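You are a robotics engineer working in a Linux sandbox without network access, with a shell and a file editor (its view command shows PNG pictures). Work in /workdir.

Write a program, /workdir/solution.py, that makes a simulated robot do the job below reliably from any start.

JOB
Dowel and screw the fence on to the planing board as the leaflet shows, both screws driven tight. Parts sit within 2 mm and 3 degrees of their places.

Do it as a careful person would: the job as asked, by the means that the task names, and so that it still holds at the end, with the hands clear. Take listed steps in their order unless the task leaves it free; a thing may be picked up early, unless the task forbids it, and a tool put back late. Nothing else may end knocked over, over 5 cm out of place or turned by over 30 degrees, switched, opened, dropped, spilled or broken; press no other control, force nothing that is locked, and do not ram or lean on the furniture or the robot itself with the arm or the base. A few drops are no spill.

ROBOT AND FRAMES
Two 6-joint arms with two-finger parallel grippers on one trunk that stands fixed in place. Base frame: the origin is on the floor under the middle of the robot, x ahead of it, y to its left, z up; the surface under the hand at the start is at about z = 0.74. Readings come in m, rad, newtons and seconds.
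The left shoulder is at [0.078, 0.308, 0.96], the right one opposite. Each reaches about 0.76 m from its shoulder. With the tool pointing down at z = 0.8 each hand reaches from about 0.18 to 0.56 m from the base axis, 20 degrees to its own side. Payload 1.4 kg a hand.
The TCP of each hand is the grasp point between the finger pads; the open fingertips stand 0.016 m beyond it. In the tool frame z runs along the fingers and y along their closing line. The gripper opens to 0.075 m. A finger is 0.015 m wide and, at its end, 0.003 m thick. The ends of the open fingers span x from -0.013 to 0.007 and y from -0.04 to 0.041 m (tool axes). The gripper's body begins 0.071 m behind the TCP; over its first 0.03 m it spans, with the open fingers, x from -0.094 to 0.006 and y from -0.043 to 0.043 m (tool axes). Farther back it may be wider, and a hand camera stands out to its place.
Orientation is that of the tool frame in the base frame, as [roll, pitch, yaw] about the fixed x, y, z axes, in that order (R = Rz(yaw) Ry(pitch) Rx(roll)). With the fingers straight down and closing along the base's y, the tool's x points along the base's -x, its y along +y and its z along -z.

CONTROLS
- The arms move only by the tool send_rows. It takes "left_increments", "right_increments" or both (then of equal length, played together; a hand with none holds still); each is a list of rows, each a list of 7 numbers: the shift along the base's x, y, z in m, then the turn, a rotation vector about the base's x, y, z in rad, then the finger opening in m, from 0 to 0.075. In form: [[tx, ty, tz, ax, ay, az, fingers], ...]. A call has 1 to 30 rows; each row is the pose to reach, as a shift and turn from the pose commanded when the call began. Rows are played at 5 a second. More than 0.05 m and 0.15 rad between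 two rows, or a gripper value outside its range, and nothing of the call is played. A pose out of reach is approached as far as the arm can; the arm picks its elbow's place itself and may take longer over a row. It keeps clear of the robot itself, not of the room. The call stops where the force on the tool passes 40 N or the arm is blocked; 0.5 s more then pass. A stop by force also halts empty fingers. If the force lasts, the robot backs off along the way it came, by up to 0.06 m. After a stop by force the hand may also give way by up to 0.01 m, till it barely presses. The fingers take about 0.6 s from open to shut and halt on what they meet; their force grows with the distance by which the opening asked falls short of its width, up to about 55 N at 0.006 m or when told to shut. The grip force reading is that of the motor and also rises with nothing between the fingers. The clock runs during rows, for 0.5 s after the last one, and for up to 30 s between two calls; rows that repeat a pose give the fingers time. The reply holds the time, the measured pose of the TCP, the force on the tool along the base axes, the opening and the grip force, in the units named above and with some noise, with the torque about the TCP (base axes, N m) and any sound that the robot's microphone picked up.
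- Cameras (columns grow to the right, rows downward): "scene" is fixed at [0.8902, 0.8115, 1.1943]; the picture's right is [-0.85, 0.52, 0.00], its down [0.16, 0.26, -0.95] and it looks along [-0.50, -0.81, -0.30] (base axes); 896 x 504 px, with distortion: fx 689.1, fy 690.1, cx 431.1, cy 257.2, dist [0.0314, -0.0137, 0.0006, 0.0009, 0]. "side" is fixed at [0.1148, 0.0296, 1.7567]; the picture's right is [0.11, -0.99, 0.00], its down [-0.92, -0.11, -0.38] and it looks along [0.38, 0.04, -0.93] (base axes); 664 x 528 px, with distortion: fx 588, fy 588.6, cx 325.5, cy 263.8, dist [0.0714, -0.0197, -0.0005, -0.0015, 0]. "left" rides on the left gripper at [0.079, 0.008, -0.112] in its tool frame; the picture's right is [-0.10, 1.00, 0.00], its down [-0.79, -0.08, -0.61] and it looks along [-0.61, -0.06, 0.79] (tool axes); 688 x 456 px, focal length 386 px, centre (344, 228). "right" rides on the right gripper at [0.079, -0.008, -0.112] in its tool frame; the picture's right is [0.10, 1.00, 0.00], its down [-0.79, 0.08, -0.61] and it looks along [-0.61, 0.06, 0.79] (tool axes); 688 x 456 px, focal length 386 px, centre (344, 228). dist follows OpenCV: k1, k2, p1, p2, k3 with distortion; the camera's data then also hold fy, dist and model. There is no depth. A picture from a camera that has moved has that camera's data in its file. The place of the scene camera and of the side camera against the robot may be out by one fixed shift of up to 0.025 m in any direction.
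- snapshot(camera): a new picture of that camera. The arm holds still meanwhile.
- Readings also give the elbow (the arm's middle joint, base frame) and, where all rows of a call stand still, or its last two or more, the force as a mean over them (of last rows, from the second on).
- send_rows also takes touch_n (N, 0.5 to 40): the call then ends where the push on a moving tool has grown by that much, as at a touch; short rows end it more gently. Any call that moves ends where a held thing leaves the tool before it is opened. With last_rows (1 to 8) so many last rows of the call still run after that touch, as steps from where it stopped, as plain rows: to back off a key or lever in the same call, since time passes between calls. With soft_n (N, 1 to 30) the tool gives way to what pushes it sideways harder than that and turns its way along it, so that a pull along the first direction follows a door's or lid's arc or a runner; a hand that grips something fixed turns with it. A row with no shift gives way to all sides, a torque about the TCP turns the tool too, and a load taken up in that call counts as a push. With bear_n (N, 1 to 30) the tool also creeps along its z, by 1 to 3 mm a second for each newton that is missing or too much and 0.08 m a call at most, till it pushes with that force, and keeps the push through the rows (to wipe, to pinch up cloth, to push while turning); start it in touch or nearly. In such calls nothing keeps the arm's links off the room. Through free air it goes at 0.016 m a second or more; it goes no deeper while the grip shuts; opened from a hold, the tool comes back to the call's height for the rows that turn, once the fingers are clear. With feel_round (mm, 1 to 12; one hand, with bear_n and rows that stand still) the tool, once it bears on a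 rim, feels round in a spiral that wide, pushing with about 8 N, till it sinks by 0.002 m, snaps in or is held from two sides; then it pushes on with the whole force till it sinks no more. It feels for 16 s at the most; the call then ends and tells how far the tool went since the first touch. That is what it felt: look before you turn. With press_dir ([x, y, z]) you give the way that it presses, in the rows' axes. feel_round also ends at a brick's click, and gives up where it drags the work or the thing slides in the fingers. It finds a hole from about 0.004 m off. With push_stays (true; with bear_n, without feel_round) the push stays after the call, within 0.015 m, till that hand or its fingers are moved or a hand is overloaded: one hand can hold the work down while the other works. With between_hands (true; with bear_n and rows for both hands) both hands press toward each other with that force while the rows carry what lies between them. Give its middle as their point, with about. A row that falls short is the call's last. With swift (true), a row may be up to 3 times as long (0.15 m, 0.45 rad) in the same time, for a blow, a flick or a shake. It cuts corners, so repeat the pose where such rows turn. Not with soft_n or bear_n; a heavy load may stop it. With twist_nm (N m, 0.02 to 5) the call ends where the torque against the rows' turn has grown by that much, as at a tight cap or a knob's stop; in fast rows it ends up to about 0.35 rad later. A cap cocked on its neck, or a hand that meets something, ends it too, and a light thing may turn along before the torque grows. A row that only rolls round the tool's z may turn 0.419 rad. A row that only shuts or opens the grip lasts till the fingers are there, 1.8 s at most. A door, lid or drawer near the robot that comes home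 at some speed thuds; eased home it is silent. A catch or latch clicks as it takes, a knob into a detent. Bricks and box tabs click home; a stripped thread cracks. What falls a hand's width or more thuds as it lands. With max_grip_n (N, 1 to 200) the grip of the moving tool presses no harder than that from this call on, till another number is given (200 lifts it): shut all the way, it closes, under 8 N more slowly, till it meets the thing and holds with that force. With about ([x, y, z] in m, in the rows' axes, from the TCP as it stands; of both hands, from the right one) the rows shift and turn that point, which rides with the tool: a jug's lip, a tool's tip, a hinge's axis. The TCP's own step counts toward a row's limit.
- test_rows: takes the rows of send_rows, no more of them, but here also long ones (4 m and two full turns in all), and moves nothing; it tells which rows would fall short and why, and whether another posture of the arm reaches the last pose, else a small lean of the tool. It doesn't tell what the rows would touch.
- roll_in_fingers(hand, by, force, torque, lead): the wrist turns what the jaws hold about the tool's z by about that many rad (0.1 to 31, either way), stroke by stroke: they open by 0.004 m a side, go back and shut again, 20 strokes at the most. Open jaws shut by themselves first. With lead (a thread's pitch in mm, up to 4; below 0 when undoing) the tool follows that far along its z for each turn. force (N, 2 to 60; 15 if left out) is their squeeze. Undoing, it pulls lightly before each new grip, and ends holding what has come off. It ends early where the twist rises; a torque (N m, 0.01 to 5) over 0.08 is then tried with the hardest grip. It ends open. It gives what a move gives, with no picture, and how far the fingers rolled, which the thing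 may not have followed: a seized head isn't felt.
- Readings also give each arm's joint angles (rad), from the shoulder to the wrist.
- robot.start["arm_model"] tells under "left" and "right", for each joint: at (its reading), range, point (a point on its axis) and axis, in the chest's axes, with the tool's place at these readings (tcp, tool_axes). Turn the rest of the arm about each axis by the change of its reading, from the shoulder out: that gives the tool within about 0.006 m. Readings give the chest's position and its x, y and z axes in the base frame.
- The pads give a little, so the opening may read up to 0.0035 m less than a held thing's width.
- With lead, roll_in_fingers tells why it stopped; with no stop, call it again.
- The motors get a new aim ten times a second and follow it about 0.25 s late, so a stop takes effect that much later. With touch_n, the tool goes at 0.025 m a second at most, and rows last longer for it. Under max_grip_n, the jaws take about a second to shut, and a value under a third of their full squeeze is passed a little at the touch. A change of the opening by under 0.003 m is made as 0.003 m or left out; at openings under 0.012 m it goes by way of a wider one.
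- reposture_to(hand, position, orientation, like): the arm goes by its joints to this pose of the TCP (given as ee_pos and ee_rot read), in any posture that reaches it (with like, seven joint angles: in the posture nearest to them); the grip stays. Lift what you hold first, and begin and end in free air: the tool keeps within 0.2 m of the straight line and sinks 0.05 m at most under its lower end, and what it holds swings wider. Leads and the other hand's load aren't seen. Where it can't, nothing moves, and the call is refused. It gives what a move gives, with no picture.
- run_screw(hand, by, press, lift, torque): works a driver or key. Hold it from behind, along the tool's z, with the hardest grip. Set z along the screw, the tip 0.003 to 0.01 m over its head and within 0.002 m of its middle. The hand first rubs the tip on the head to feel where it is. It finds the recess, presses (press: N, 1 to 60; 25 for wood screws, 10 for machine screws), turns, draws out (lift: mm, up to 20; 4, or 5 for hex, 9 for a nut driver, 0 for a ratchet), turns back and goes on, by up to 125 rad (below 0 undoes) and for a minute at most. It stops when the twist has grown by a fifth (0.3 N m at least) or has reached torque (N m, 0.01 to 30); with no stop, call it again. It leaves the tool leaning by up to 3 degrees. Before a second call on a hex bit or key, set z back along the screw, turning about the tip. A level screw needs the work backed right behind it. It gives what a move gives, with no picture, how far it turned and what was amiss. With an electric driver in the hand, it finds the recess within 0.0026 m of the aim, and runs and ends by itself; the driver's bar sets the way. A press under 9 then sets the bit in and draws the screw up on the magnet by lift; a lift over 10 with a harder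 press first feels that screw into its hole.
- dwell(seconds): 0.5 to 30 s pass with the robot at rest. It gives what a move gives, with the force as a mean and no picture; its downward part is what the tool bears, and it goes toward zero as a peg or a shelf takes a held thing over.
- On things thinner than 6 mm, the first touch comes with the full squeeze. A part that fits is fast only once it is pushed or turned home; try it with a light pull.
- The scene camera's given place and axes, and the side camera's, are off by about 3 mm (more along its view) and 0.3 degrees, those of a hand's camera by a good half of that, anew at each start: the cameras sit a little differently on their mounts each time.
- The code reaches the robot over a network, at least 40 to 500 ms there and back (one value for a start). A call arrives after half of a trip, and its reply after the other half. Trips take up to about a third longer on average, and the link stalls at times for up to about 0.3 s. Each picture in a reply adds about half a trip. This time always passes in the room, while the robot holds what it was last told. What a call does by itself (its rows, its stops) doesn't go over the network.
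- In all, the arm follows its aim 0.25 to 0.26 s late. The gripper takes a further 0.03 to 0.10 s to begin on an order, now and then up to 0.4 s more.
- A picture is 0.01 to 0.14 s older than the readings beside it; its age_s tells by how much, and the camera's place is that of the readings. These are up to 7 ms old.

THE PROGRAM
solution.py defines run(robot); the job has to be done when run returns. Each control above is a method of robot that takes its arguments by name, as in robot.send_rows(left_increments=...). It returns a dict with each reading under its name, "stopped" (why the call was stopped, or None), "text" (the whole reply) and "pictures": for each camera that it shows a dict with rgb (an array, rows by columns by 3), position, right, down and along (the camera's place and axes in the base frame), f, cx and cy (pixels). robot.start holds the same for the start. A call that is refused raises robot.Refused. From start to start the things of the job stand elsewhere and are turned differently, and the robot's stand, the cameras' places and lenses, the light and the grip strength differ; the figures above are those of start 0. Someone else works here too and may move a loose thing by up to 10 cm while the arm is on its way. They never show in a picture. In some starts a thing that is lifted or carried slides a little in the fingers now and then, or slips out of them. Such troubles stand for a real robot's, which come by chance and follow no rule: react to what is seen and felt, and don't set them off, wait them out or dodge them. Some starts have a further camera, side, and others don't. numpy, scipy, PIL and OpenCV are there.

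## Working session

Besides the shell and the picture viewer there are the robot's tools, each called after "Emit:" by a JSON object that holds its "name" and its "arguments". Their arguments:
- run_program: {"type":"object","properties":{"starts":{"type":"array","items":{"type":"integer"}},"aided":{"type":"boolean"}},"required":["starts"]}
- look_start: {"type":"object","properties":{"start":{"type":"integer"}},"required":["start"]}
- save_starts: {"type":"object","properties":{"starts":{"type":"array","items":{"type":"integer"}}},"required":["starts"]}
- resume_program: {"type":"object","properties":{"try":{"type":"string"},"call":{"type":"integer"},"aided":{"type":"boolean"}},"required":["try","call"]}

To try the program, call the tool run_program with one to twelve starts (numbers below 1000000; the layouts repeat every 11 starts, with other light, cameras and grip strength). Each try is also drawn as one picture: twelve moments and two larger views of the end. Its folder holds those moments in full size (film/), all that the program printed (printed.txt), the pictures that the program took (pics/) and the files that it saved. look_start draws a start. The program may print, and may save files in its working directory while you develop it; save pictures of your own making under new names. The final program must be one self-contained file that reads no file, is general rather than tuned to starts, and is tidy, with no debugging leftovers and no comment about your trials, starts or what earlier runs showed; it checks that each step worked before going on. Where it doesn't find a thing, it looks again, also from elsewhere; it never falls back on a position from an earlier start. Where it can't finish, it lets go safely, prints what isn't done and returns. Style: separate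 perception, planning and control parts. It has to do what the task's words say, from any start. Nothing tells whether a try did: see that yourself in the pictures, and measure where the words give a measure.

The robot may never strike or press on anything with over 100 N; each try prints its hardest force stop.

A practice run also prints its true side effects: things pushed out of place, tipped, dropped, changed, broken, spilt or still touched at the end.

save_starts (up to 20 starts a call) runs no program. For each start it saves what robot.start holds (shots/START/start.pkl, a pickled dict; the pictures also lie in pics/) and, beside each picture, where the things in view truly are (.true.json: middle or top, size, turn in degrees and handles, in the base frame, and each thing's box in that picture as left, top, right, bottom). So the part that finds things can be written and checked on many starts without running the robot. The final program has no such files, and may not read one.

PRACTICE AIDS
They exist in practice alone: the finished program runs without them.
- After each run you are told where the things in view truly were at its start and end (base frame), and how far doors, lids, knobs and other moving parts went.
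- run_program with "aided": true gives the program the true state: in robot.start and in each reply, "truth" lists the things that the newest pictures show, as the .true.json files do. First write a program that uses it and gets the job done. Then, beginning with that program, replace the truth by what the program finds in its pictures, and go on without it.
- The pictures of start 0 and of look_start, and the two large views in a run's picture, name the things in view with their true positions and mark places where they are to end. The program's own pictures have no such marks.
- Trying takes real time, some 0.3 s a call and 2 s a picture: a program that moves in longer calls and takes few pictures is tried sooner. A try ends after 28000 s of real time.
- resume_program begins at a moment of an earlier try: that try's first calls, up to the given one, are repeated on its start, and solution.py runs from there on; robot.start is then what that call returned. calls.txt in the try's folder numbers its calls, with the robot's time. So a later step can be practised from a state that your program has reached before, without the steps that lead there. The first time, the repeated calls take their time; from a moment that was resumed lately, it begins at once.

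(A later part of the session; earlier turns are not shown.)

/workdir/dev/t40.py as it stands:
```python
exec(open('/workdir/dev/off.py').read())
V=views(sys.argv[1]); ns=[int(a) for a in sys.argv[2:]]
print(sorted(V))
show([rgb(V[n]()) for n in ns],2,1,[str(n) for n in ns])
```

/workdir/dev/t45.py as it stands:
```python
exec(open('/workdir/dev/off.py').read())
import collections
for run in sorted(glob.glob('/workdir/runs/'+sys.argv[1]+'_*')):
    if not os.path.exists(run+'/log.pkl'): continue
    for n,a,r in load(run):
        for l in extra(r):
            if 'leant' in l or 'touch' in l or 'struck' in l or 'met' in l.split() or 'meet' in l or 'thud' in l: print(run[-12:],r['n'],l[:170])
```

```bash
cd /workdir; W=200 dev/n runs/075_start92 | grep -v -e " bed [0-9]" | awk '/CHECKPOINT thefence/{f=1} f' | head -60
```

```text
346 CHECKPOINT thefence
346 clock 528.2
367 shaft 0.78
367 outlook -121.0 0.41 True
369 shaft 0.65
369 outlook -37.0 0.41 False
371 shaft 0.67
371 outlook -33.0 0.45 False
373 shaft 0.64
373 outlook -52.0 0.4 False
375 shaft 0.68
375 outlook -52.0 0.41 False
377 shaft 0.66
377 outlook -54.0 0.43 False
379 shaft 0.62
379 outlook -52.0 0.48 False
379 TROUBLE the left camera doesn't find the work measure_twice:2117 < _aim:2676 < _pick:2712 < fit:2567 < persist:2836
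386 in hand [6 -0.3 -5.1] [-0.1 -0.1 144.8]
393 shaft 0.75
393 outlook -121.0 0.41 True
395 shaft 0.65
395 outlook -37.0 0.41 False
397 shaft 0.71
397 outlook -34.0 0.45 False
399 shaft 0.68
399 outlook -52.0 0.4 False
401 shaft 0.64
401 outlook -52.0 0.41 False
403 shaft 0.65
403 outlook -55.0 0.43 False
405 shaft 0.66
405 outlook -52.0 0.48 False
405 TROUBLE the left camera doesn't find the work measure_twice:2117 < _aim:2676 < _pick:2712 < fit:2567 < persist:2836
414 in hand [3.8 0.6 -4] [0.4 0.5 145.9]
421 shaft 0.66
421 outlook -37.0 0.41 False
423 shaft 0.64
423 outlook -33.0 0.45 False
425 shaft 0.66
425 outlook -52.0 0.4 False
427 shaft 0.66
427 outlook -52.0 0.41 False
429 shaft 0.63
429 outlook -41.0 0.52 False
431 shaft 0.68
431 outlook -30.0 0.58 False
433 shaft 0.64
433 outlook -42.0 0.53 True
433 TROUBLE the left camera doesn't find the work measure_twice:2117 < _aim:2676 < _pick:2712 < fit:2567 < persist:2836
444 in hand [14.3 -0.4 -13.3] [0.3 -0.3 136.1]
451 shaft 0.76
451 outlook -121.0 0.41 True
453 shaft 0.65
453 outlook -37.0 0.41 False
455 shaft 0.66
455 outlook -33.0 0.45 False
457 shaft 0.65
457 outlook -52.0 0.4 False
459 shaft 0.68
459 outlook -52.0 0.41 False
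```

```bash
cd /workdir; W=200 dev/n runs/075_start219 | grep -v -e " bed [0-9]" | grep -a -B12 -A4 TROUBLE; W=200 dev/n runs/075_start93 | tail -8;  python3 dev/t45.py 075
```

```text
154 on bed [15.1 29.5 28] -2.0
160 take right height 3.7 width 6.3
164 held 7.9 [-0.4 1.5] 0.109
171 surface -2.2
180 off [0.2 -0.7 -2]
181 peck 0 3 3.0
182 peck 0 7 3.7
183 peck 0 11 4.1
193 datum 1.0
210 home -7.3 off [-4.9 -0.2] 38
225 home -10.7 off [-6 0.2] 38
240 home -11.5 off [-6.6 -0.1] 38
242 TROUBLE the dowel is not in its hole _press_home:2393 < fit:2255 < persist:2836
254 match 0.67 [0.67, 0.23] 0.17
254 on bed [81.7 -101.2 28] 94.0
254 dowel [517.1 -313.9 768] right cost 0.2
256 seen [-1.1 0.3 1] 1.75
--
298 surface 0.7
303 off [-0.2 -0.2 -3]
304 peck 0 3 4.8
305 peck 0 7 6.4
315 datum 0.7
327 home 5.8 off [-0.3 -0.1] 38
344 home 0.5 off [2.7 -1] 38
355 home 0.4 off [2.7 0.4] 38
365 home -0.4 off [-0.8 1] 38
367 CHECKPOINT dowel2
367 clock 670.1
367 fence cost [1.4]
370 TROUBLE the fence is no longer where it was _take:2432 < _fetch:2474 < fit:2407 < persist:2836
379 fence cost [3.4]
381 fence right 2.1 93 117 [2 1.6 0]
387 take right height 3.7 width 39.4
394 put 3.4
527 aim [-4.2 -0.5]
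570 heard click
574 driven 1 1.5 [-0.1 -1.3 -2.1 -1.5 -1.3 -0.7 -0.3]
576 CHECKPOINT screw2
576 clock 844.0
595 TROUBLE the driver sticks in its block put_away:2814 < persist:2836
596 short lift 45.0 -8.3 [-0.05 1.22 0.24 0.23 0.2 -0.05]
603 in hand [-2.1 -0.5 -10.5] [-0.8 -0.2 139.5]
```

```bash
cd /workdir; python3 dev/t40.py runs/075_start92 367 369 373 433 | cut -c1-100; grep -n "def find_head" -A42 src/22_things.py; grep -n "^class Box" -A112 src/22_things.py
```

```text
[2, 4, 7, 9, 11, 13, 15, 17, 20, 22, 24, 26, 28, 30, 33, 51, 61, 64, 97, 107, 117, 135, 149, 152, 18
200:def find_head(view, near, within=0.007):
201-    """The middle of a screw's head near a point and at its height, or None."""
202-    cell = 0.0005
203-    span = int((within + 2 * HEAD_RADIUS) / cell)
204-    grid = np.stack(np.mgrid[-span:span + 1, -span:span + 1], -1) * cell
205-    pixels = view.project(near + np.pad(grid, ((0, 0), (0, 0), (0, 1))))
206-    if view.shows(pixels[span - 10:span + 11, span - 10:span + 11]).mean() < 0.9:
207-        return None
208-    radius = np.linalg.norm(grid, axis=-1)
209-    disc, ring = radius < HEAD_RADIUS, (radius > 1.3 * HEAD_RADIUS) & (radius < 1.9 * HEAD_RADIUS)
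210-    grey = sample(grow(view.steel, 1) * np.clip((view.blue - 0.02) / 0.18, 0, 1), pixels)
211-    score = cv2.filter2D(grey, -1, disc / disc.sum() - ring / ring.sum())
212-    score[radius > within] = 0
213-    if score.max() < 0.4:
214-        return None
215-    best = score > 0.9 * score.max()
216-    return near + np.r_[grid[best].mean(0), 0]
217-
218-
219-def fit_dowel(view, frame, shift, turn, on_bench):
220-    """The fit of a dowel that lies near a pose."""
221-    shape = Shape.rod(apply(inverse(frame), view.camera[:3, 3]), DOWEL_RADIUS, DOWEL_LENGTH)
222-    masks = (~view.bench, ~view.timber) if on_bench else (~view.gripper, None)
223-    return fit_shape(view, shape, inverse(view.tool) @ frame, lying(view, frame, shift, turn, 0.05), *masks, reaches=(4, 3, 2, 2))
224-
225-
226-def dowels_on_bench(view):
227-    """Fits of the small wooden things on the bench that have a dowel's size."""
228-    height = TABLE + DOWEL_RADIUS
229-    count, labels, stats, _ = cv2.connectedComponentsWithStats(view.timber.astype(np.uint8))
230-    fits = []
231-    for label in range(1, count):
232-        if not 40 < stats[label, cv2.CC_STAT_AREA] < 6000:
233-            continue
234-        blob = labels == label
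235-        around = grow(blob, 5) & ~grow(blob, 2)
236-        pixels = np.argwhere(blob)[:, ::-1].astype(float)
237-        if view.bench[around].mean() < 0.6 or not view.shows(pixels).all():
238-            continue
239-        points = view.on_level(pixels, height)
240-        if np.ptp(points, axis=0).max() > 0.07:
241-            continue
242-        middle = points.mean(0)
74:class Box:
75-    """A box-like thing, and how to find it in views."""
76-
77-    def __init__(self, name, size, shape, colour, least):
78-        self.name, self.size, self.shape, self.colour, self.least = name, size, shape, colour, least
79-
80-    def top(self, frame):
81-        grid = np.mgrid[-0.4:0.4:9j, -0.3:0.3:3j, 1:1:1j].reshape(3, -1).T
82-        return apply(frame, grid * self.size)
83-
84-    def votes(self, view):
85-        """The pixels that speak for it (1) and against it (-1)."""
86-        return 1.0 * view.timber - view.bench
87-
88-    def plausible(self, view, frame):
89-        return (share_of(view, getattr(view, self.colour), self.top(frame), 0.1) or 0) > 0.45
90-
91-    def recognised(self, view, frame):
92-        """Whether a view tells it from other things."""
93-        return self.plausible(view, frame)
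94-
95-    def spot(self, view, frame, shift=0.003, turn=2 * DEG, doubt=1.0, covered=None):
96-        """Its fit near a pose, or None."""
97-        fit = locate(view, self.shape, frame, lying(view, frame, shift, turn, doubt), self.votes(view), covered)
98-        absent = (share_of(view, view.bare, self.top(fit.world), 0.1) or 0) > 0.3
99-        return fit if fit.share > self.least and fit.matched > 35 and not absent else None
100-
101-    def guesses(self, views):
102-        found = search_box(views, lambda view: 1.0 * view.wood - view.bare, self.size, 3)
103-        return [frame @ pose(rot_z(turn)) for frame in found for turn in (0, np.pi)]
104-
105-    def search(self, views, doubt=2.0):
106-        """Its best fit anywhere, or None."""
107-        fits = []
108-        for frame in self.guesses(views):
109-            shown = [view for view in views if self.recognised(view, frame)]
110-            for view in sorted(shown, key=lambda view: -self._sight(view, frame))[:2]:
111-                fit = self.spot(view, frame, 0.006, 4 * DEG, doubt)
112-                if fit and self.recognised(view, fit.world):
113-                    fits.append(fit)
114-        return max(fits, key=lambda fit: fit.score, default=None)
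115-
116-    def _sight(self, view, frame):
117-        ray = frame[:3, 3] - view.camera[:3, 3]
118-        return view.shows(view.project(apply(frame, self.shape.points))).mean() ** 2 * -ray[2] / norm(ray) ** 1.5
119-
120-
121-class Fence(Box):
122-    """It lies on the bench or on the bed; after a fall it may also be propped up on an edge."""
123-
124-    def guesses(self, views):
125-        return [frame for height in (TABLE, BED_TOP) for frame in search_box(views, self.votes, self.size, 2, height)]
126-
127-    def spot(self, view, frame, shift=0.003, turn=2 * DEG, doubt=1.0, covered=None):
128-        level = super().spot(view, frame, shift, turn, doubt, covered)
129-        if level and level.share > 0.85:
130-            return level
131-        fits = [level] if level else []
132-        lever = adjoint(inverse(view.tool) @ frame @ pose(place=UP * self.size[2] / 2))
133-        loose = lever @ spread(shift + 0.003, (10 * DEG, 6 * DEG, turn + 2 * DEG)) @ lever.T
134-        for tip in [np.eye(3)] + [rot(sign * angle * DEG) for rot, angle in ((rot_y, 15), (rot_x, 30)) for sign in (-1, 1)]:
135-            fit = locate(view, self.shape, frame @ turn_about(UP * self.size[2] / 2, tip), loose, self.votes(view))
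136-            if fit.share > 0.72 and fit.matched > 45 and self.plausible(view, fit.world) and self._at_rest(fit.world):
137-                fit.score *= 0.85
138-                fits.append(fit)
139-        return max(fits, key=lambda fit: fit.score, default=None)
140-
141-    def _at_rest(self, frame):
142-        return frame[2, 2] > 0.6 and TABLE - 0.006 < corners(frame, self.size)[:, 2].min() < BED_TOP + 0.02
143-
144-    def held(self, view, expected):
145-        """Its fit between the fingers, or None."""
146-        slide = spread((0.004, 0.001, 0.004), (1 * DEG, 4 * DEG, 1 * DEG))
147-        fit = locate(view, self.shape, view.tool @ expected, slide, self.votes(view))
148-        return fit if fit.share > self.least and fit.matched > 25 else None
149-
150-    def votes(self, view):
151-        return 1.0 * view.walnut - (view.bare | (view.wood & (view.light > 0.3)))
152-
153-
154-class Stand(Box):
155-    """The screws' stand. Other parts have its size, so it is known by the heads that it still holds."""
156-
157-    def recognised(self, view, frame):
158-        return self.plausible(view, frame) and any(find_head(view, head) is not None for head in apply(frame, STAND_HEADS))
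159-
160-    def guesses(self, views):
161-        found = search_box(views, lambda view: 1.0 * (view.timber | view.steel) - view.bare, self.size, 40)
162-        return [frame @ pose(rot_z(turn)) for frame in found for turn in (0, np.pi)]
163-
164-
165-class Block(Box):
166-    """The tool block, known by the green body of the electric driver, which stands in its nearer hole."""
167-
168-    def guesses(self, views):
169-        evidence = sum(Plan.warp(view, 2.0 * view.green - ~view.hidden, TABLE + height)
170-                       for view in views for height in (0.13, 0.16, 0.19, 0.215))
171-        evidence = ndimage.uniform_filter(evidence, 15)
172-        if evidence.max() < 1.5:
173-            return []
174-        place = Plan.places(np.unravel_index(np.argmax(evidence), evidence.shape))
175-        frames = [flat_pose(*place, yaw) @ pose(place=-BLOCK_BIT * (1, 1, 0)) for yaw in np.arange(-72, 73, 6) * DEG]
176-        tops = sum(Plan.warp(view, view.wood * 1.0 - 2 * view.bench, TABLE + self.size[2]) for view in views)
177-        best = max(frames, key=lambda frame: tops[Plan.footprint(frame, self.size)].sum())
178-        return [best @ pose(place=(along, 0, 0)) for along in (0, -0.03, 0.03, -0.06, -0.09)]
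179-
180-
181-BED = Box("bed", BED_SIZE, bed_shape(), "wood", 0.8)
182-FENCE = Fence("fence", FENCE_SIZE, Shape.box(FENCE_SIZE, [(x, 0.004) for x in SCREW_HOLES[:, 0]]), "walnut", 0.55)
183-STAND = Stand("stand", STAND_SIZE, Shape.box(STAND_SIZE, [(-0.045, 0.004), (-0.015, 0.004)]), "timber", 0.55)
184-BLOCK = Block("block", BLOCK_SIZE, Shape.box(BLOCK_SIZE, pitch=0.006), "timber", 0.5)
185-
186-
```

View /workdir/v/m.png

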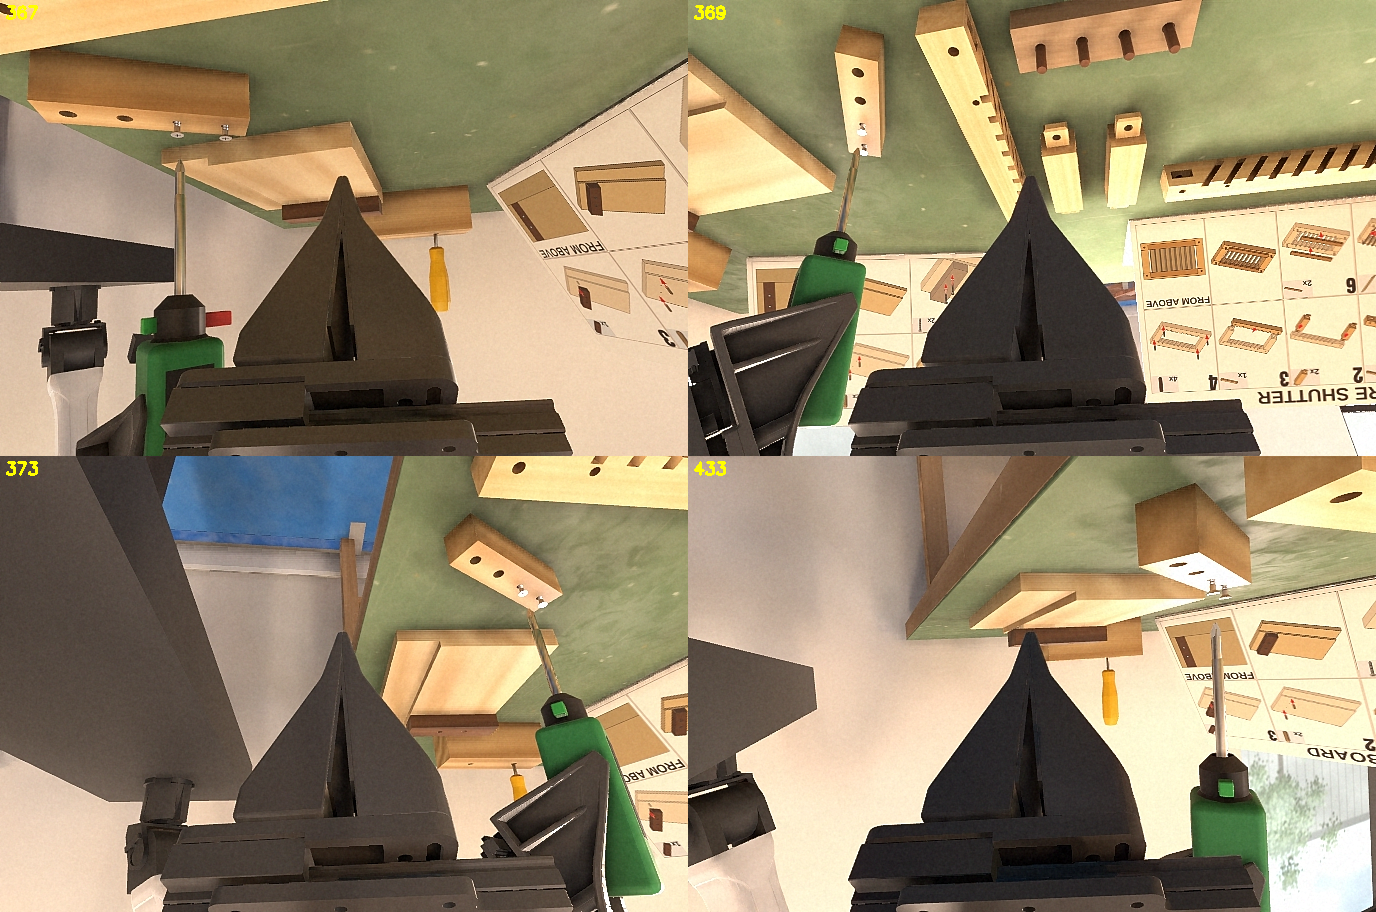

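```bash
cd /workdir; W=150 dev/n runs/075_start92 | grep -e "in hand" -e TROUBLE -e aim -e "on bit" -e sink| awk '$1>440' | cut -c1-140; sed -n 1,130p src/20_view.py
```

```text
444 in hand [14.3 -0.4 -13.3] [0.3 -0.3 136.1]
463 TROUBLE the left camera doesn't find the work measure_twice:2117 < _aim:2676 < _pick:2712 < fit:2567 < persist:2836
474 in hand [7.5 0.3 -5] [0.7 0.2 144.9]
529 aim [0.8 3]
560 TROUBLE the left camera doesn't find the work measure_twice:2117 < _aim:2676 < _pick:2712 < fit:2567 < persist:2836
581 TROUBLE the left camera doesn't find the work measure_twice:2117 < _aim:2676 < _pick:2712 < fit:2567 < persist:2836
590 in hand [6.2 1.8 -5] [-0 0.2 144.9]
609 aim [-1.8 1.8]
623 screw on bit 0.73
624 TROUBLE the driver can't be brought there bit_over:1715 < _carry:2625 < _insert:2733 < fit:2568 < persist:2836
635 TROUBLE the driver can't be brought there bit_over:1715 < _carry:2625 < _insert:2733 < fit:2568 < persist:2836
642 TROUBLE the driver can't be brought there bit_over:1715 < _carry:2625 < _insert:2733 < fit:2568 < persist:2836
653 TROUBLE the driver can't be brought there bit_over:1715 < _carry:2625 < _insert:2733 < fit:2568 < persist:2836
657 in hand [5.6 0.3 -5] [0.4 0 144.9]
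672 TROUBLE the driver sticks in its block put_away:2814 < persist:2836
680 in hand [-0.4 0.3 -6.2] [-0.7 0.1 143.8]

# =============================================================================
# Perception: pictures, and fitting the edges of known shapes to them
# =============================================================================

def sample(image, pixels):
    """Bilinear lookup at an array of (column, row) pairs."""
    pixels = np.asarray(pixels, np.float32)
    flat = pixels.reshape(-1, 2)
    padded = np.zeros((-(-len(flat) // 1024) * 1024 or 1024, 2), np.float32)
    padded[:len(flat)] = flat
    found = cv2.remap(image, padded.reshape(-1, 1024, 2), None, cv2.INTER_LINEAR, borderMode=cv2.BORDER_REPLICATE)
    return found.reshape((-1,) + image.shape[2:])[:len(flat)].reshape(pixels.shape[:-1] + image.shape[2:])


def grow(mask, pixels):
    disc = cv2.getStructuringElement(cv2.MORPH_ELLIPSE, (2 * pixels + 1, 2 * pixels + 1))
    return cv2.dilate(mask.astype(np.uint8), disc) > 0


class View:
    """A hand camera's picture, with its colours told apart and the camera's calibrated pose."""

    def __init__(self, picture, read, posture, opening, calibration):
        self.side, self.posture, self.opening, self.calibration = posture.side, posture, opening, calibration
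        self.rgb = picture["rgb"].astype(np.float32)
        self.linear = (self.rgb / 255) ** 2.2
        self.focal = picture["f"]
        self.centre = np.array([picture["cx"], picture["cy"]]) - 0.5
        self.size = np.array(self.rgb.shape[1::-1])
        u, _, v = np.linalg.svd(np.c_[picture["right"], picture["down"], picture["along"]])
        self.given_mount = inverse(read) @ pose(u @ v, picture["position"])
        self.update()
        self.gripper = self._gripper_mask()
        self.hidden = grow(self.gripper, 5)
        self._classify()

    def update(self):
        """Takes over the latest calibration."""
        self.tool = self.calibration.true(self.posture)
        self.mount = self.calibration.mount(self.side, self.given_mount)
        self.camera = self.tool @ self.mount

    def pixels(self, in_camera):
        return self.focal * in_camera[..., :2] / np.maximum(in_camera[..., 2:], 1e-3) + self.centre

    def project(self, points):
        return self.pixels(apply(inverse(self.camera), points))

    def project_held(self, in_tool):
        return self.pixels(apply(inverse(self.mount), in_tool))

    def rays(self, pixels):
        flat = (np.asarray(pixels, float) - self.centre) / self.focal
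        return unit(np.concatenate([flat, np.ones_like(flat[..., :1])], -1)) @ self.camera[:3, :3].T

    def on_level(self, pixels, height):
        """The points at that height which the pixels show."""
        rays = self.rays(pixels)
        return self.camera[:3, 3] + rays * ((height - self.camera[2, 3]) / np.minimum(rays[..., 2:], -1e-3))

    def shows(self, pixels, border=3):
        inside = np.all((pixels >= border) & (pixels <= self.size - 1 - border), -1)
        return inside & (sample(self.hidden.astype(np.float32), pixels) < 0.5)

    def outline(self, pixels):
        """Mask of the convex hull of some pixels."""
        mask = np.zeros(self.rgb.shape[:2], np.uint8)
        corners = np.round(np.clip(np.reshape(pixels, (-1, 2)), -4000, 4000)).astype(np.int32)
        cv2.fillConvexPoly(mask, cv2.convexHull(corners), 1)
        return mask > 0

    def _gripper_mask(self):
        mask = self.outline(self.project_held(list(itertools.product((-0.094, FINGER_NEAR), (-0.046, 0.046), (-0.09, PALM)))))
        for sign in (-1, 1):
            for slab in zip(FINGER, FINGER[1:]):
                corners = [(x, sign * (self.opening / 2 + y), z)
                           for z, thick, far in slab for x in (far, FINGER_NEAR) for y in (0, thick)]
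                mask |= self.outline(self.project_held(corners))
        return mask

    def _classify(self):
        """Colours as log ratios against the bench's green, which takes out the camera's cast."""
        smooth = cv2.GaussianBlur(self.rgb, (0, 0), 0.9) + 4
        red, blue = np.log(smooth[..., 0] / smooth[..., 1]), np.log(smooth[..., 2] / smooth[..., 1])
        palm = self.project_held(np.mgrid[0.006:0.007:1, -0.03:0.03:30j, -0.08:-0.072:6j].reshape(3, -1).T)
        guess = (np.array([np.median(sample(red, palm)) - 0.17, np.median(sample(blue, palm)) - 0.23]),
                 3 * np.median(sample(smooth[..., 1].copy(), palm)))
        green, level = self.calibration.bench_colours.get(self.side, guess)
        for _ in range(5):
            near = (np.hypot(red - green[0], blue - green[1]) < 0.08) & ~self.hidden
            if near.sum() > 1500:
                green = np.array([red[near].mean(), blue[near].mean()])
                level = np.median(smooth[..., 1][near])
        if near.sum() > 40000 and self.tool[2, 2] < -0.95:
            self.calibration.bench_colours.setdefault(self.side, (green, level))
        self.red, self.blue = red - green[0], blue - green[1]
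        self.light = np.log(smooth[..., 1] / level)
        self.blue[(smooth[..., 1] > 252) & (smooth[..., 2] < 235)] = 0.05
        bleached = (smooth[..., 0] > np.maximum(212, smooth[..., 1] - 1)) & (self.light > 0.35) & (self.blue < 0.17)
        self.red[bleached] = np.maximum(self.red[bleached], 0.2)  # Birch loses its red in bright light.
        seen = ~self.gripper
        self.bench = seen & (np.abs(self.red) < 0.11) & (self.blue < 0.16) & (self.blue > -0.3)
        self.floor = seen & (self.blue > 0.4) & (self.red < 0.1)
        self.bare = self.bench | self.floor
        self.walnut = seen & (self.red + 0.85 * self.blue > 0.355) & (self.red > 0.19) & (self.blue < 0.31)
        self.walnut &= (self.red > 0.27) | (self.light > -0.35)  # Its sheen is greyish, but not dark.
        self.timber = self.walnut | (seen & (self.red > 0.16) & (self.blue < 0.2))
        self.wood = self.timber & ~self.walnut
        self.steel = seen & (self.blue > 0.09) & (self.red > 0.05) & (self.red - self.blue < 0.16) & (self.light > -0.55)
        self.green = seen & (self.red < -0.3) & (self.blue < 0.1)


class Shape:
    """Points along the sharp edges of a solid. Each has the normal of the face it bounds and a way out of that face."""

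    def __init__(self):
        self.points, self.normals, self.outward = (np.zeros((0, 3)) for _ in range(3))
        self.rim = np.zeros(0, bool)
        self.sharp = True

    def _add(self, points, normal, outward, rim):
        self.points = np.r_[self.points, points]
        self.normals = np.r_[self.normals, np.broadcast_to(normal, points.shape)]
        self.outward = np.r_[self.outward, np.broadcast_to(outward, points.shape)]
        self.rim = np.r_[self.rim, np.full(len(points), rim)]

    def edge(self, a, b, normal, outward, pitch=0.005):
        count = max(3, int(norm(np.subtract(b, a)) / pitch))
        share = (np.arange(count)[:, None] + 0.5) / count
```

```bash
cd /workdir; wc -l src/*; cat src/45_crew.py
```

```text
   165 src/00_head.py
   223 src/10_arm.py
   361 src/20_view.py
   388 src/22_things.py
   186 src/24_scene.py
   398 src/30_plan.py
   246 src/40_hand.py
   247 src/45_crew.py
   650 src/50_job.py
  2864 total


# =============================================================================
# Control: both arms at the bench
# =============================================================================

class Crew:
    """Moves that keep clear of things; looking for things, taking them and putting them down."""

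    BENCH = {"right": ((0.33, 0.62, -0.32, 0.10), (0.58, 0.80, -0.25, 0.12)),
             "left": ((0.33, 0.60, -0.05, 0.30), (0.55, 0.82, -0.10, 0.30))}

    def __init__(self, robot):
        self.link = Link(robot)
        arms = {side: Kinematics(robot.start["arm_model"][side], robot.start["chest position"]) for side in ("left", "right")}
        self.calibration = Calibration(arms)
        self.left, self.right = (Hand(self.link, side, arms[side], self.calibration) for side in arms)
        self.scene = Scene(self.calibration)
        self.eyes = {}

    def other(self, hand):
        return self.right if hand is self.left else self.left

    def space(self, hand, without=None):
        return Space(hand, self.scene.heights(without), self.scene.wall, self.other(hand))

    def spaces(self, without=None):
        """The room that each hand has while the other is parked."""
        heights = self.scene.heights(without)
        return [Space(hand, heights, self.scene.wall) for hand in (self.right, self.left)]

    def move(self, hand, goal, opening=None, without=None):
        """Takes a hand to a pose, once the other one is out of its way."""
        self.park(self.other(hand))
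        self._travel(hand, goal, opening, without)

    def _travel(self, hand, goal, opening=None, without=None):
        path = self.space(hand, without).route(goal, hand.asked if opening is None else opening)
        if path is None:
            raise Trouble(f"the {hand.side} arm has no clear way")
        hand.follow(path, opening)

    def park(self, hand):
        """Takes a hand aside. The driver, the one load with a weight, stays upright."""
        x, y, _ = hand.arm.base
        tilt, ahead, height = (62 * DEG, 0.34, 0.29) if hand.weight else (8 * DEG, 0.24, 0.25)
        goal = pose(aim(0, tilt), (x + ahead, y + 0.08 * np.sign(y), TABLE + height))
        if gap(hand.tool, goal)[0] > 0.04:
            self._travel(hand, goal)

    def look_at(self, hand, points, distance, turn=0.0, tilt=0.0):
        """A view of the points, with about that turn from the arm's own direction; None if the arm can't get one."""
        self.park(self.other(hand))
        space = self.space(hand)
        goal = space.viewpoint(self.eyes[hand.side], points, distance, space.bearing(np.mean(points, 0)) + turn, tilt)
        path = None if goal is None else space.route(goal, 0)
        if path is None:
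            return None
        hand.follow(path, 0)
        return hand.look()

    def find_parts(self):
        if not self.calibration.fingertips and self.scene[FENCE] is None:
            self._first_survey()
        self.scene.need(BLOCK)

    def _first_survey(self):
        """Finds the bed, calibrates both arms on it, and takes stock of the bench."""
        scene, views = self.scene, []

        def look(hand, points, distance, turn=0, tilt=0):
            view = self.look_at(hand, points, distance, turn * DEG, tilt * DEG)
            if view:
                scene.calibrate(view)
                views.append(view)

        for hand in (self.left, self.right):
            hand.grip(0)
            self.eyes[hand.side] = hand.look()
        scene.find_wall(self.eyes["right"])
        near, far = (patch(*area) for area in self.BENCH["right"])
        for hand, turn in ((self.right, 0), (self.right, 40), (self.right, -40), (self.left, 0)):
            if scene[BED] is None:
                look(hand, near, 0.4, turn, -10)
        if scene[BED] is None:
            raise Trouble("the bed is not to be seen")
        look(self.right, patch(0.48, 0.68, -0.48, -0.2, TABLE + 0.07), 0.33, 20, 10)
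        scene.take_stock(views, [BLOCK])
        look(self.right, far, 0.4, 0, 15)
        for hand, distance, wanted, angles in ((self.right, 0.25, 5, ((90, -30), (0, 30), (-90, -25), (45, 0), (-45, 0), (0, -20))),
                                               (self.left, 0.32, 2, ((10, -5), (-20, 35), (-30, 10), (30, 15), (0, 20)))):
            for index, (turn, tilt) in enumerate(angles):
                if index < len(angles) - 3 or self.calibration.count(hand.side) < wanted:
                    look(hand, scene.bed_points(), distance, turn, tilt)
        near, far = (patch(*area) for area in self.BENCH["left"])
        for points, distance, turn, tilt in ((near, 0.33, -60, -20), (near, 0.33, 30, -15), (far, 0.4, 0, 15), (far, 0.4, -50, 5)):
            look(self.left, points, distance, turn, tilt)
        for side in self.eyes:
            own = [view for view in views if view.side == side]
            pixel = find_fingertips(own) if len(own) > 2 else None
            if pixel is not None:
                self.calibration.add_fingertips(own[0], pixel)
        scene.frames[BED.name] = flat_pose(*self.calibration.marks[-1])
        scene.take_stock(views, [FENCE, STAND, BLOCK])

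    def survey(self, boxes, attempt, hands=None):
        """Looks the bench over again, each time from another side, and closer at what might be a missing box."""
        hands, turn = hands or (self.left, self.right), (0, 35, -35, 65, -65)[attempt % 5] * DEG
        views = [self.look_at(hand, patch(*area), 0.36, turn, 0) for hand in hands for area in self.BENCH[hand.side][::-1]]
        views = [view for view in views if view]
        for box in self.scene.take_stock(views, [BED, *boxes]):
            likely = [frame for frame in box.guesses(views) if any(box.recognised(view, frame) for view in views)]
            for frame in [frame for frame in likely if 0.3 < frame[0, 3] < 0.82][:2]:
                hand = min(hands, key=lambda hand: norm(frame[:3, 3] - hand.arm.base))
                view = self.look_at(hand, corners(frame, box.size), 0.3, turn, -10 * DEG)
                fit = view and box.search([view])
                if fit:
                    self.scene.place(box, fit.world)
                    break

    def sight(self, hand, box, distance=0.28, tilt=-10 * DEG, turn=0.0):
        """Looks at a box from above, if need be from several sides; gives the view and the box's fit."""
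        for aside, farther in ((0, 1), (50 * DEG, 1.3), (-50 * DEG, 1.3)):
            view = self.look_at(hand, corners(self.scene[box], box.size), distance * farther, turn + aside, tilt)
            fit = view and (box.spot(view, self.scene[box]) or box.search([view]))
            if fit:
                self.scene.place(box, fit.world)
                return view, fit
        raise Trouble(f"the {box.name} is not to be seen")

    def measure_twice(self, points, target, measure):
        """What a measure gives in two views of the left camera, whose lines of sight to the target lie well apart."""
        space, used, results = self.space(self.left), [], []
        outlooks = space.outlooks(self.eyes["left"], points, target)
        for _ in range(7):
            if not outlooks:
                break
            outlook = best_outlook(outlooks, used or outlooks)
            outlooks = [other for other in outlooks if gap(other.tool, outlook.tool)[0] > 0.05]
            path = space.route(outlook.tool, 0)
            if path is not None:
                self.left.follow(path, 0)
                result = measure(self.left.look())
                note("outlook", dg(outlook.way, 0), round(outlook.error, 2), result is not None)
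                if result is not None:
                    used.append(outlook)
                    results.append(result)
            if len(results) == 2:
                return results
        raise Trouble("the left camera doesn't find the work")

    def hover(self, grip, without):
        """Brings the open hand over a grip and gives its view from there."""
        self.move(grip.hand, raised(grip.tool, HOVER), grip.opening, without)
        return grip.hand.look()

    def take(self, grip, thing, skin, eye=None):
        """Comes down from the hover, shuts on a thing and lifts it.

        Where the bench is felt higher than was thought, a thing that an eye saw at a slant lies nearer to that eye.
        An outstretched arm can't tell that height well enough.
        """
        hand, corner = grip.hand, lowest_corner(grip.tool[:3, :3])
        if grip.grounded:
            force = 1.5 + 10 * abs(grip.tool[2, 1])
            height = hand.touch(grip.tool, corner, 0.006, 0.0012, force)
            sight = UP if eye is None else eye - thing[:3, 3]
            nearer = sight * (height - 0.0012) / sight[2]
            if 0.0025 < norm(nearer[:2]) < 0.008 and grip.space.room(grip.tool) > 0.015:
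                hand.lift(0.008)
                thing = shifted(thing, nearer)
                height = hand.touch(shifted(grip.tool, nearer), corner, 0.006, 0.0012, force)
                note("nearer", mm(nearer))
        else:
            free = hand.settle(raised(grip.tool, 0.014), 0.003, [corner]) and hand.settle(grip.tool, 0.001, [corner])
            height = 0.0 if free else HOVER
        width = hand.grip(0, grip.squeeze) if height < 0.006 else 0
        held = centred(inverse(hand.tool) @ raised(thing, height), grip.axis)
        note("take", hand.side, "height", mm(height), "width", mm(width))
        if not grip.holding[0] < width < grip.holding[1]:
            hand.missed.append(grip.tool)
            hand.grip(grip.opening)
            hand.lift(HOVER)
            raise Trouble("the grip missed")
        hand.cargo, hand.held = apply(held, skin), held
        hand.lift(HOVER)

    def put(self, hand, place, opening):
        """Sets the held thing down at a place and lets go of it."""
        tool = place @ inverse(hand.held)
        self.move(hand, raised(tool, HOVER))
        height = hand.touch(tool, hand.held[:3, 3], 0.006, 0.003, 1.5)
        note("put", mm(height))
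        self.release(hand, opening)

    def nudge(self, nudge, without):
        hand, start = nudge.hand, nudge.path[0]
        self.move(hand, raised(start, HOVER), 0, without)
        if nudge.dragging:
            hand.feel(start, FINGER_END, 0.008, 0.002)
            height = hand.press(start, FINGER_END, [5])
            hand.line(raised(nudge.path[-1], height - 0.001), step=0.006)
        else:
            hand.settle(raised(start, 0.018), 0.002, [FINGER_END])
            hand.settle(start, 0.002, [FINGER_END], tries=3)
            for tool in nudge.path[2:]:
                hand.line(tool, step=0.008)
            hand.line(shifted(nudge.path[-1], start[:3, 3] - nudge.path[1][:3, 3]))
        hand.lift(HOVER)

    def datum(self, hand, goal):
        """How high the fingertips find the bed's top to be, felt beside a goal above it."""
        beside = fingertips_beside(Space(hand, self.scene.heights(), self.scene.wall), goal, self.scene[BED])
        self.move(hand, raised(beside, 0.045), 0)
        hand.settle(raised(beside, 0.03), 0.003, [FINGER_END])
        height = hand.feel(beside, FINGER_END, 0.003, 0.002)
        note("datum", mm(height))
        hand.lift(goal[2, 3] - beside[2, 3] + 0.026)
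        return height

    def free(self, places):
        """After a mishap: takes both hands off the work, and sets what they still hold down at one of the places."""
        for hand in (self.right, self.left):
            if hand.held is not None and hand.opening < 0.002:
                hand.unload()
            if hand.adrift or self.space(hand).clearance(hand.tool, hand.opening, hand.cargo) < 0.015:
                hand.lift(HOVER)
            if hand.held is not None:
                self.park(self.other(hand))
                space = self.space(hand)
                opening = min(0.075, hand.opening + 0.018)
                fitting = (place for place in both_ways(places) if space.allows(place @ inverse(hand.held), opening))
                self.put(hand, next(fitting, flattened(hand.tool @ hand.held, places[0][2, 3])), opening)

    def withdraw(self):
        """Sets down what is still held, and takes both hands clear of the work."""
        if self.scene[BED] is not None and not self.right.weight:
            self.free(fence_places(self.scene[BED]) if self.scene[FENCE] is None else dowel_places(self.scene[BED]))
        for hand in (self.left, self.right):
            self.park(hand)

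    @staticmethod
    def release(hand, opening):
        hand.unload()
        hand.play([hand.command] * 2, min(opening, hand.opening + 0.006))
        hand.grip(opening)
        hand.lift(HOVER)
```

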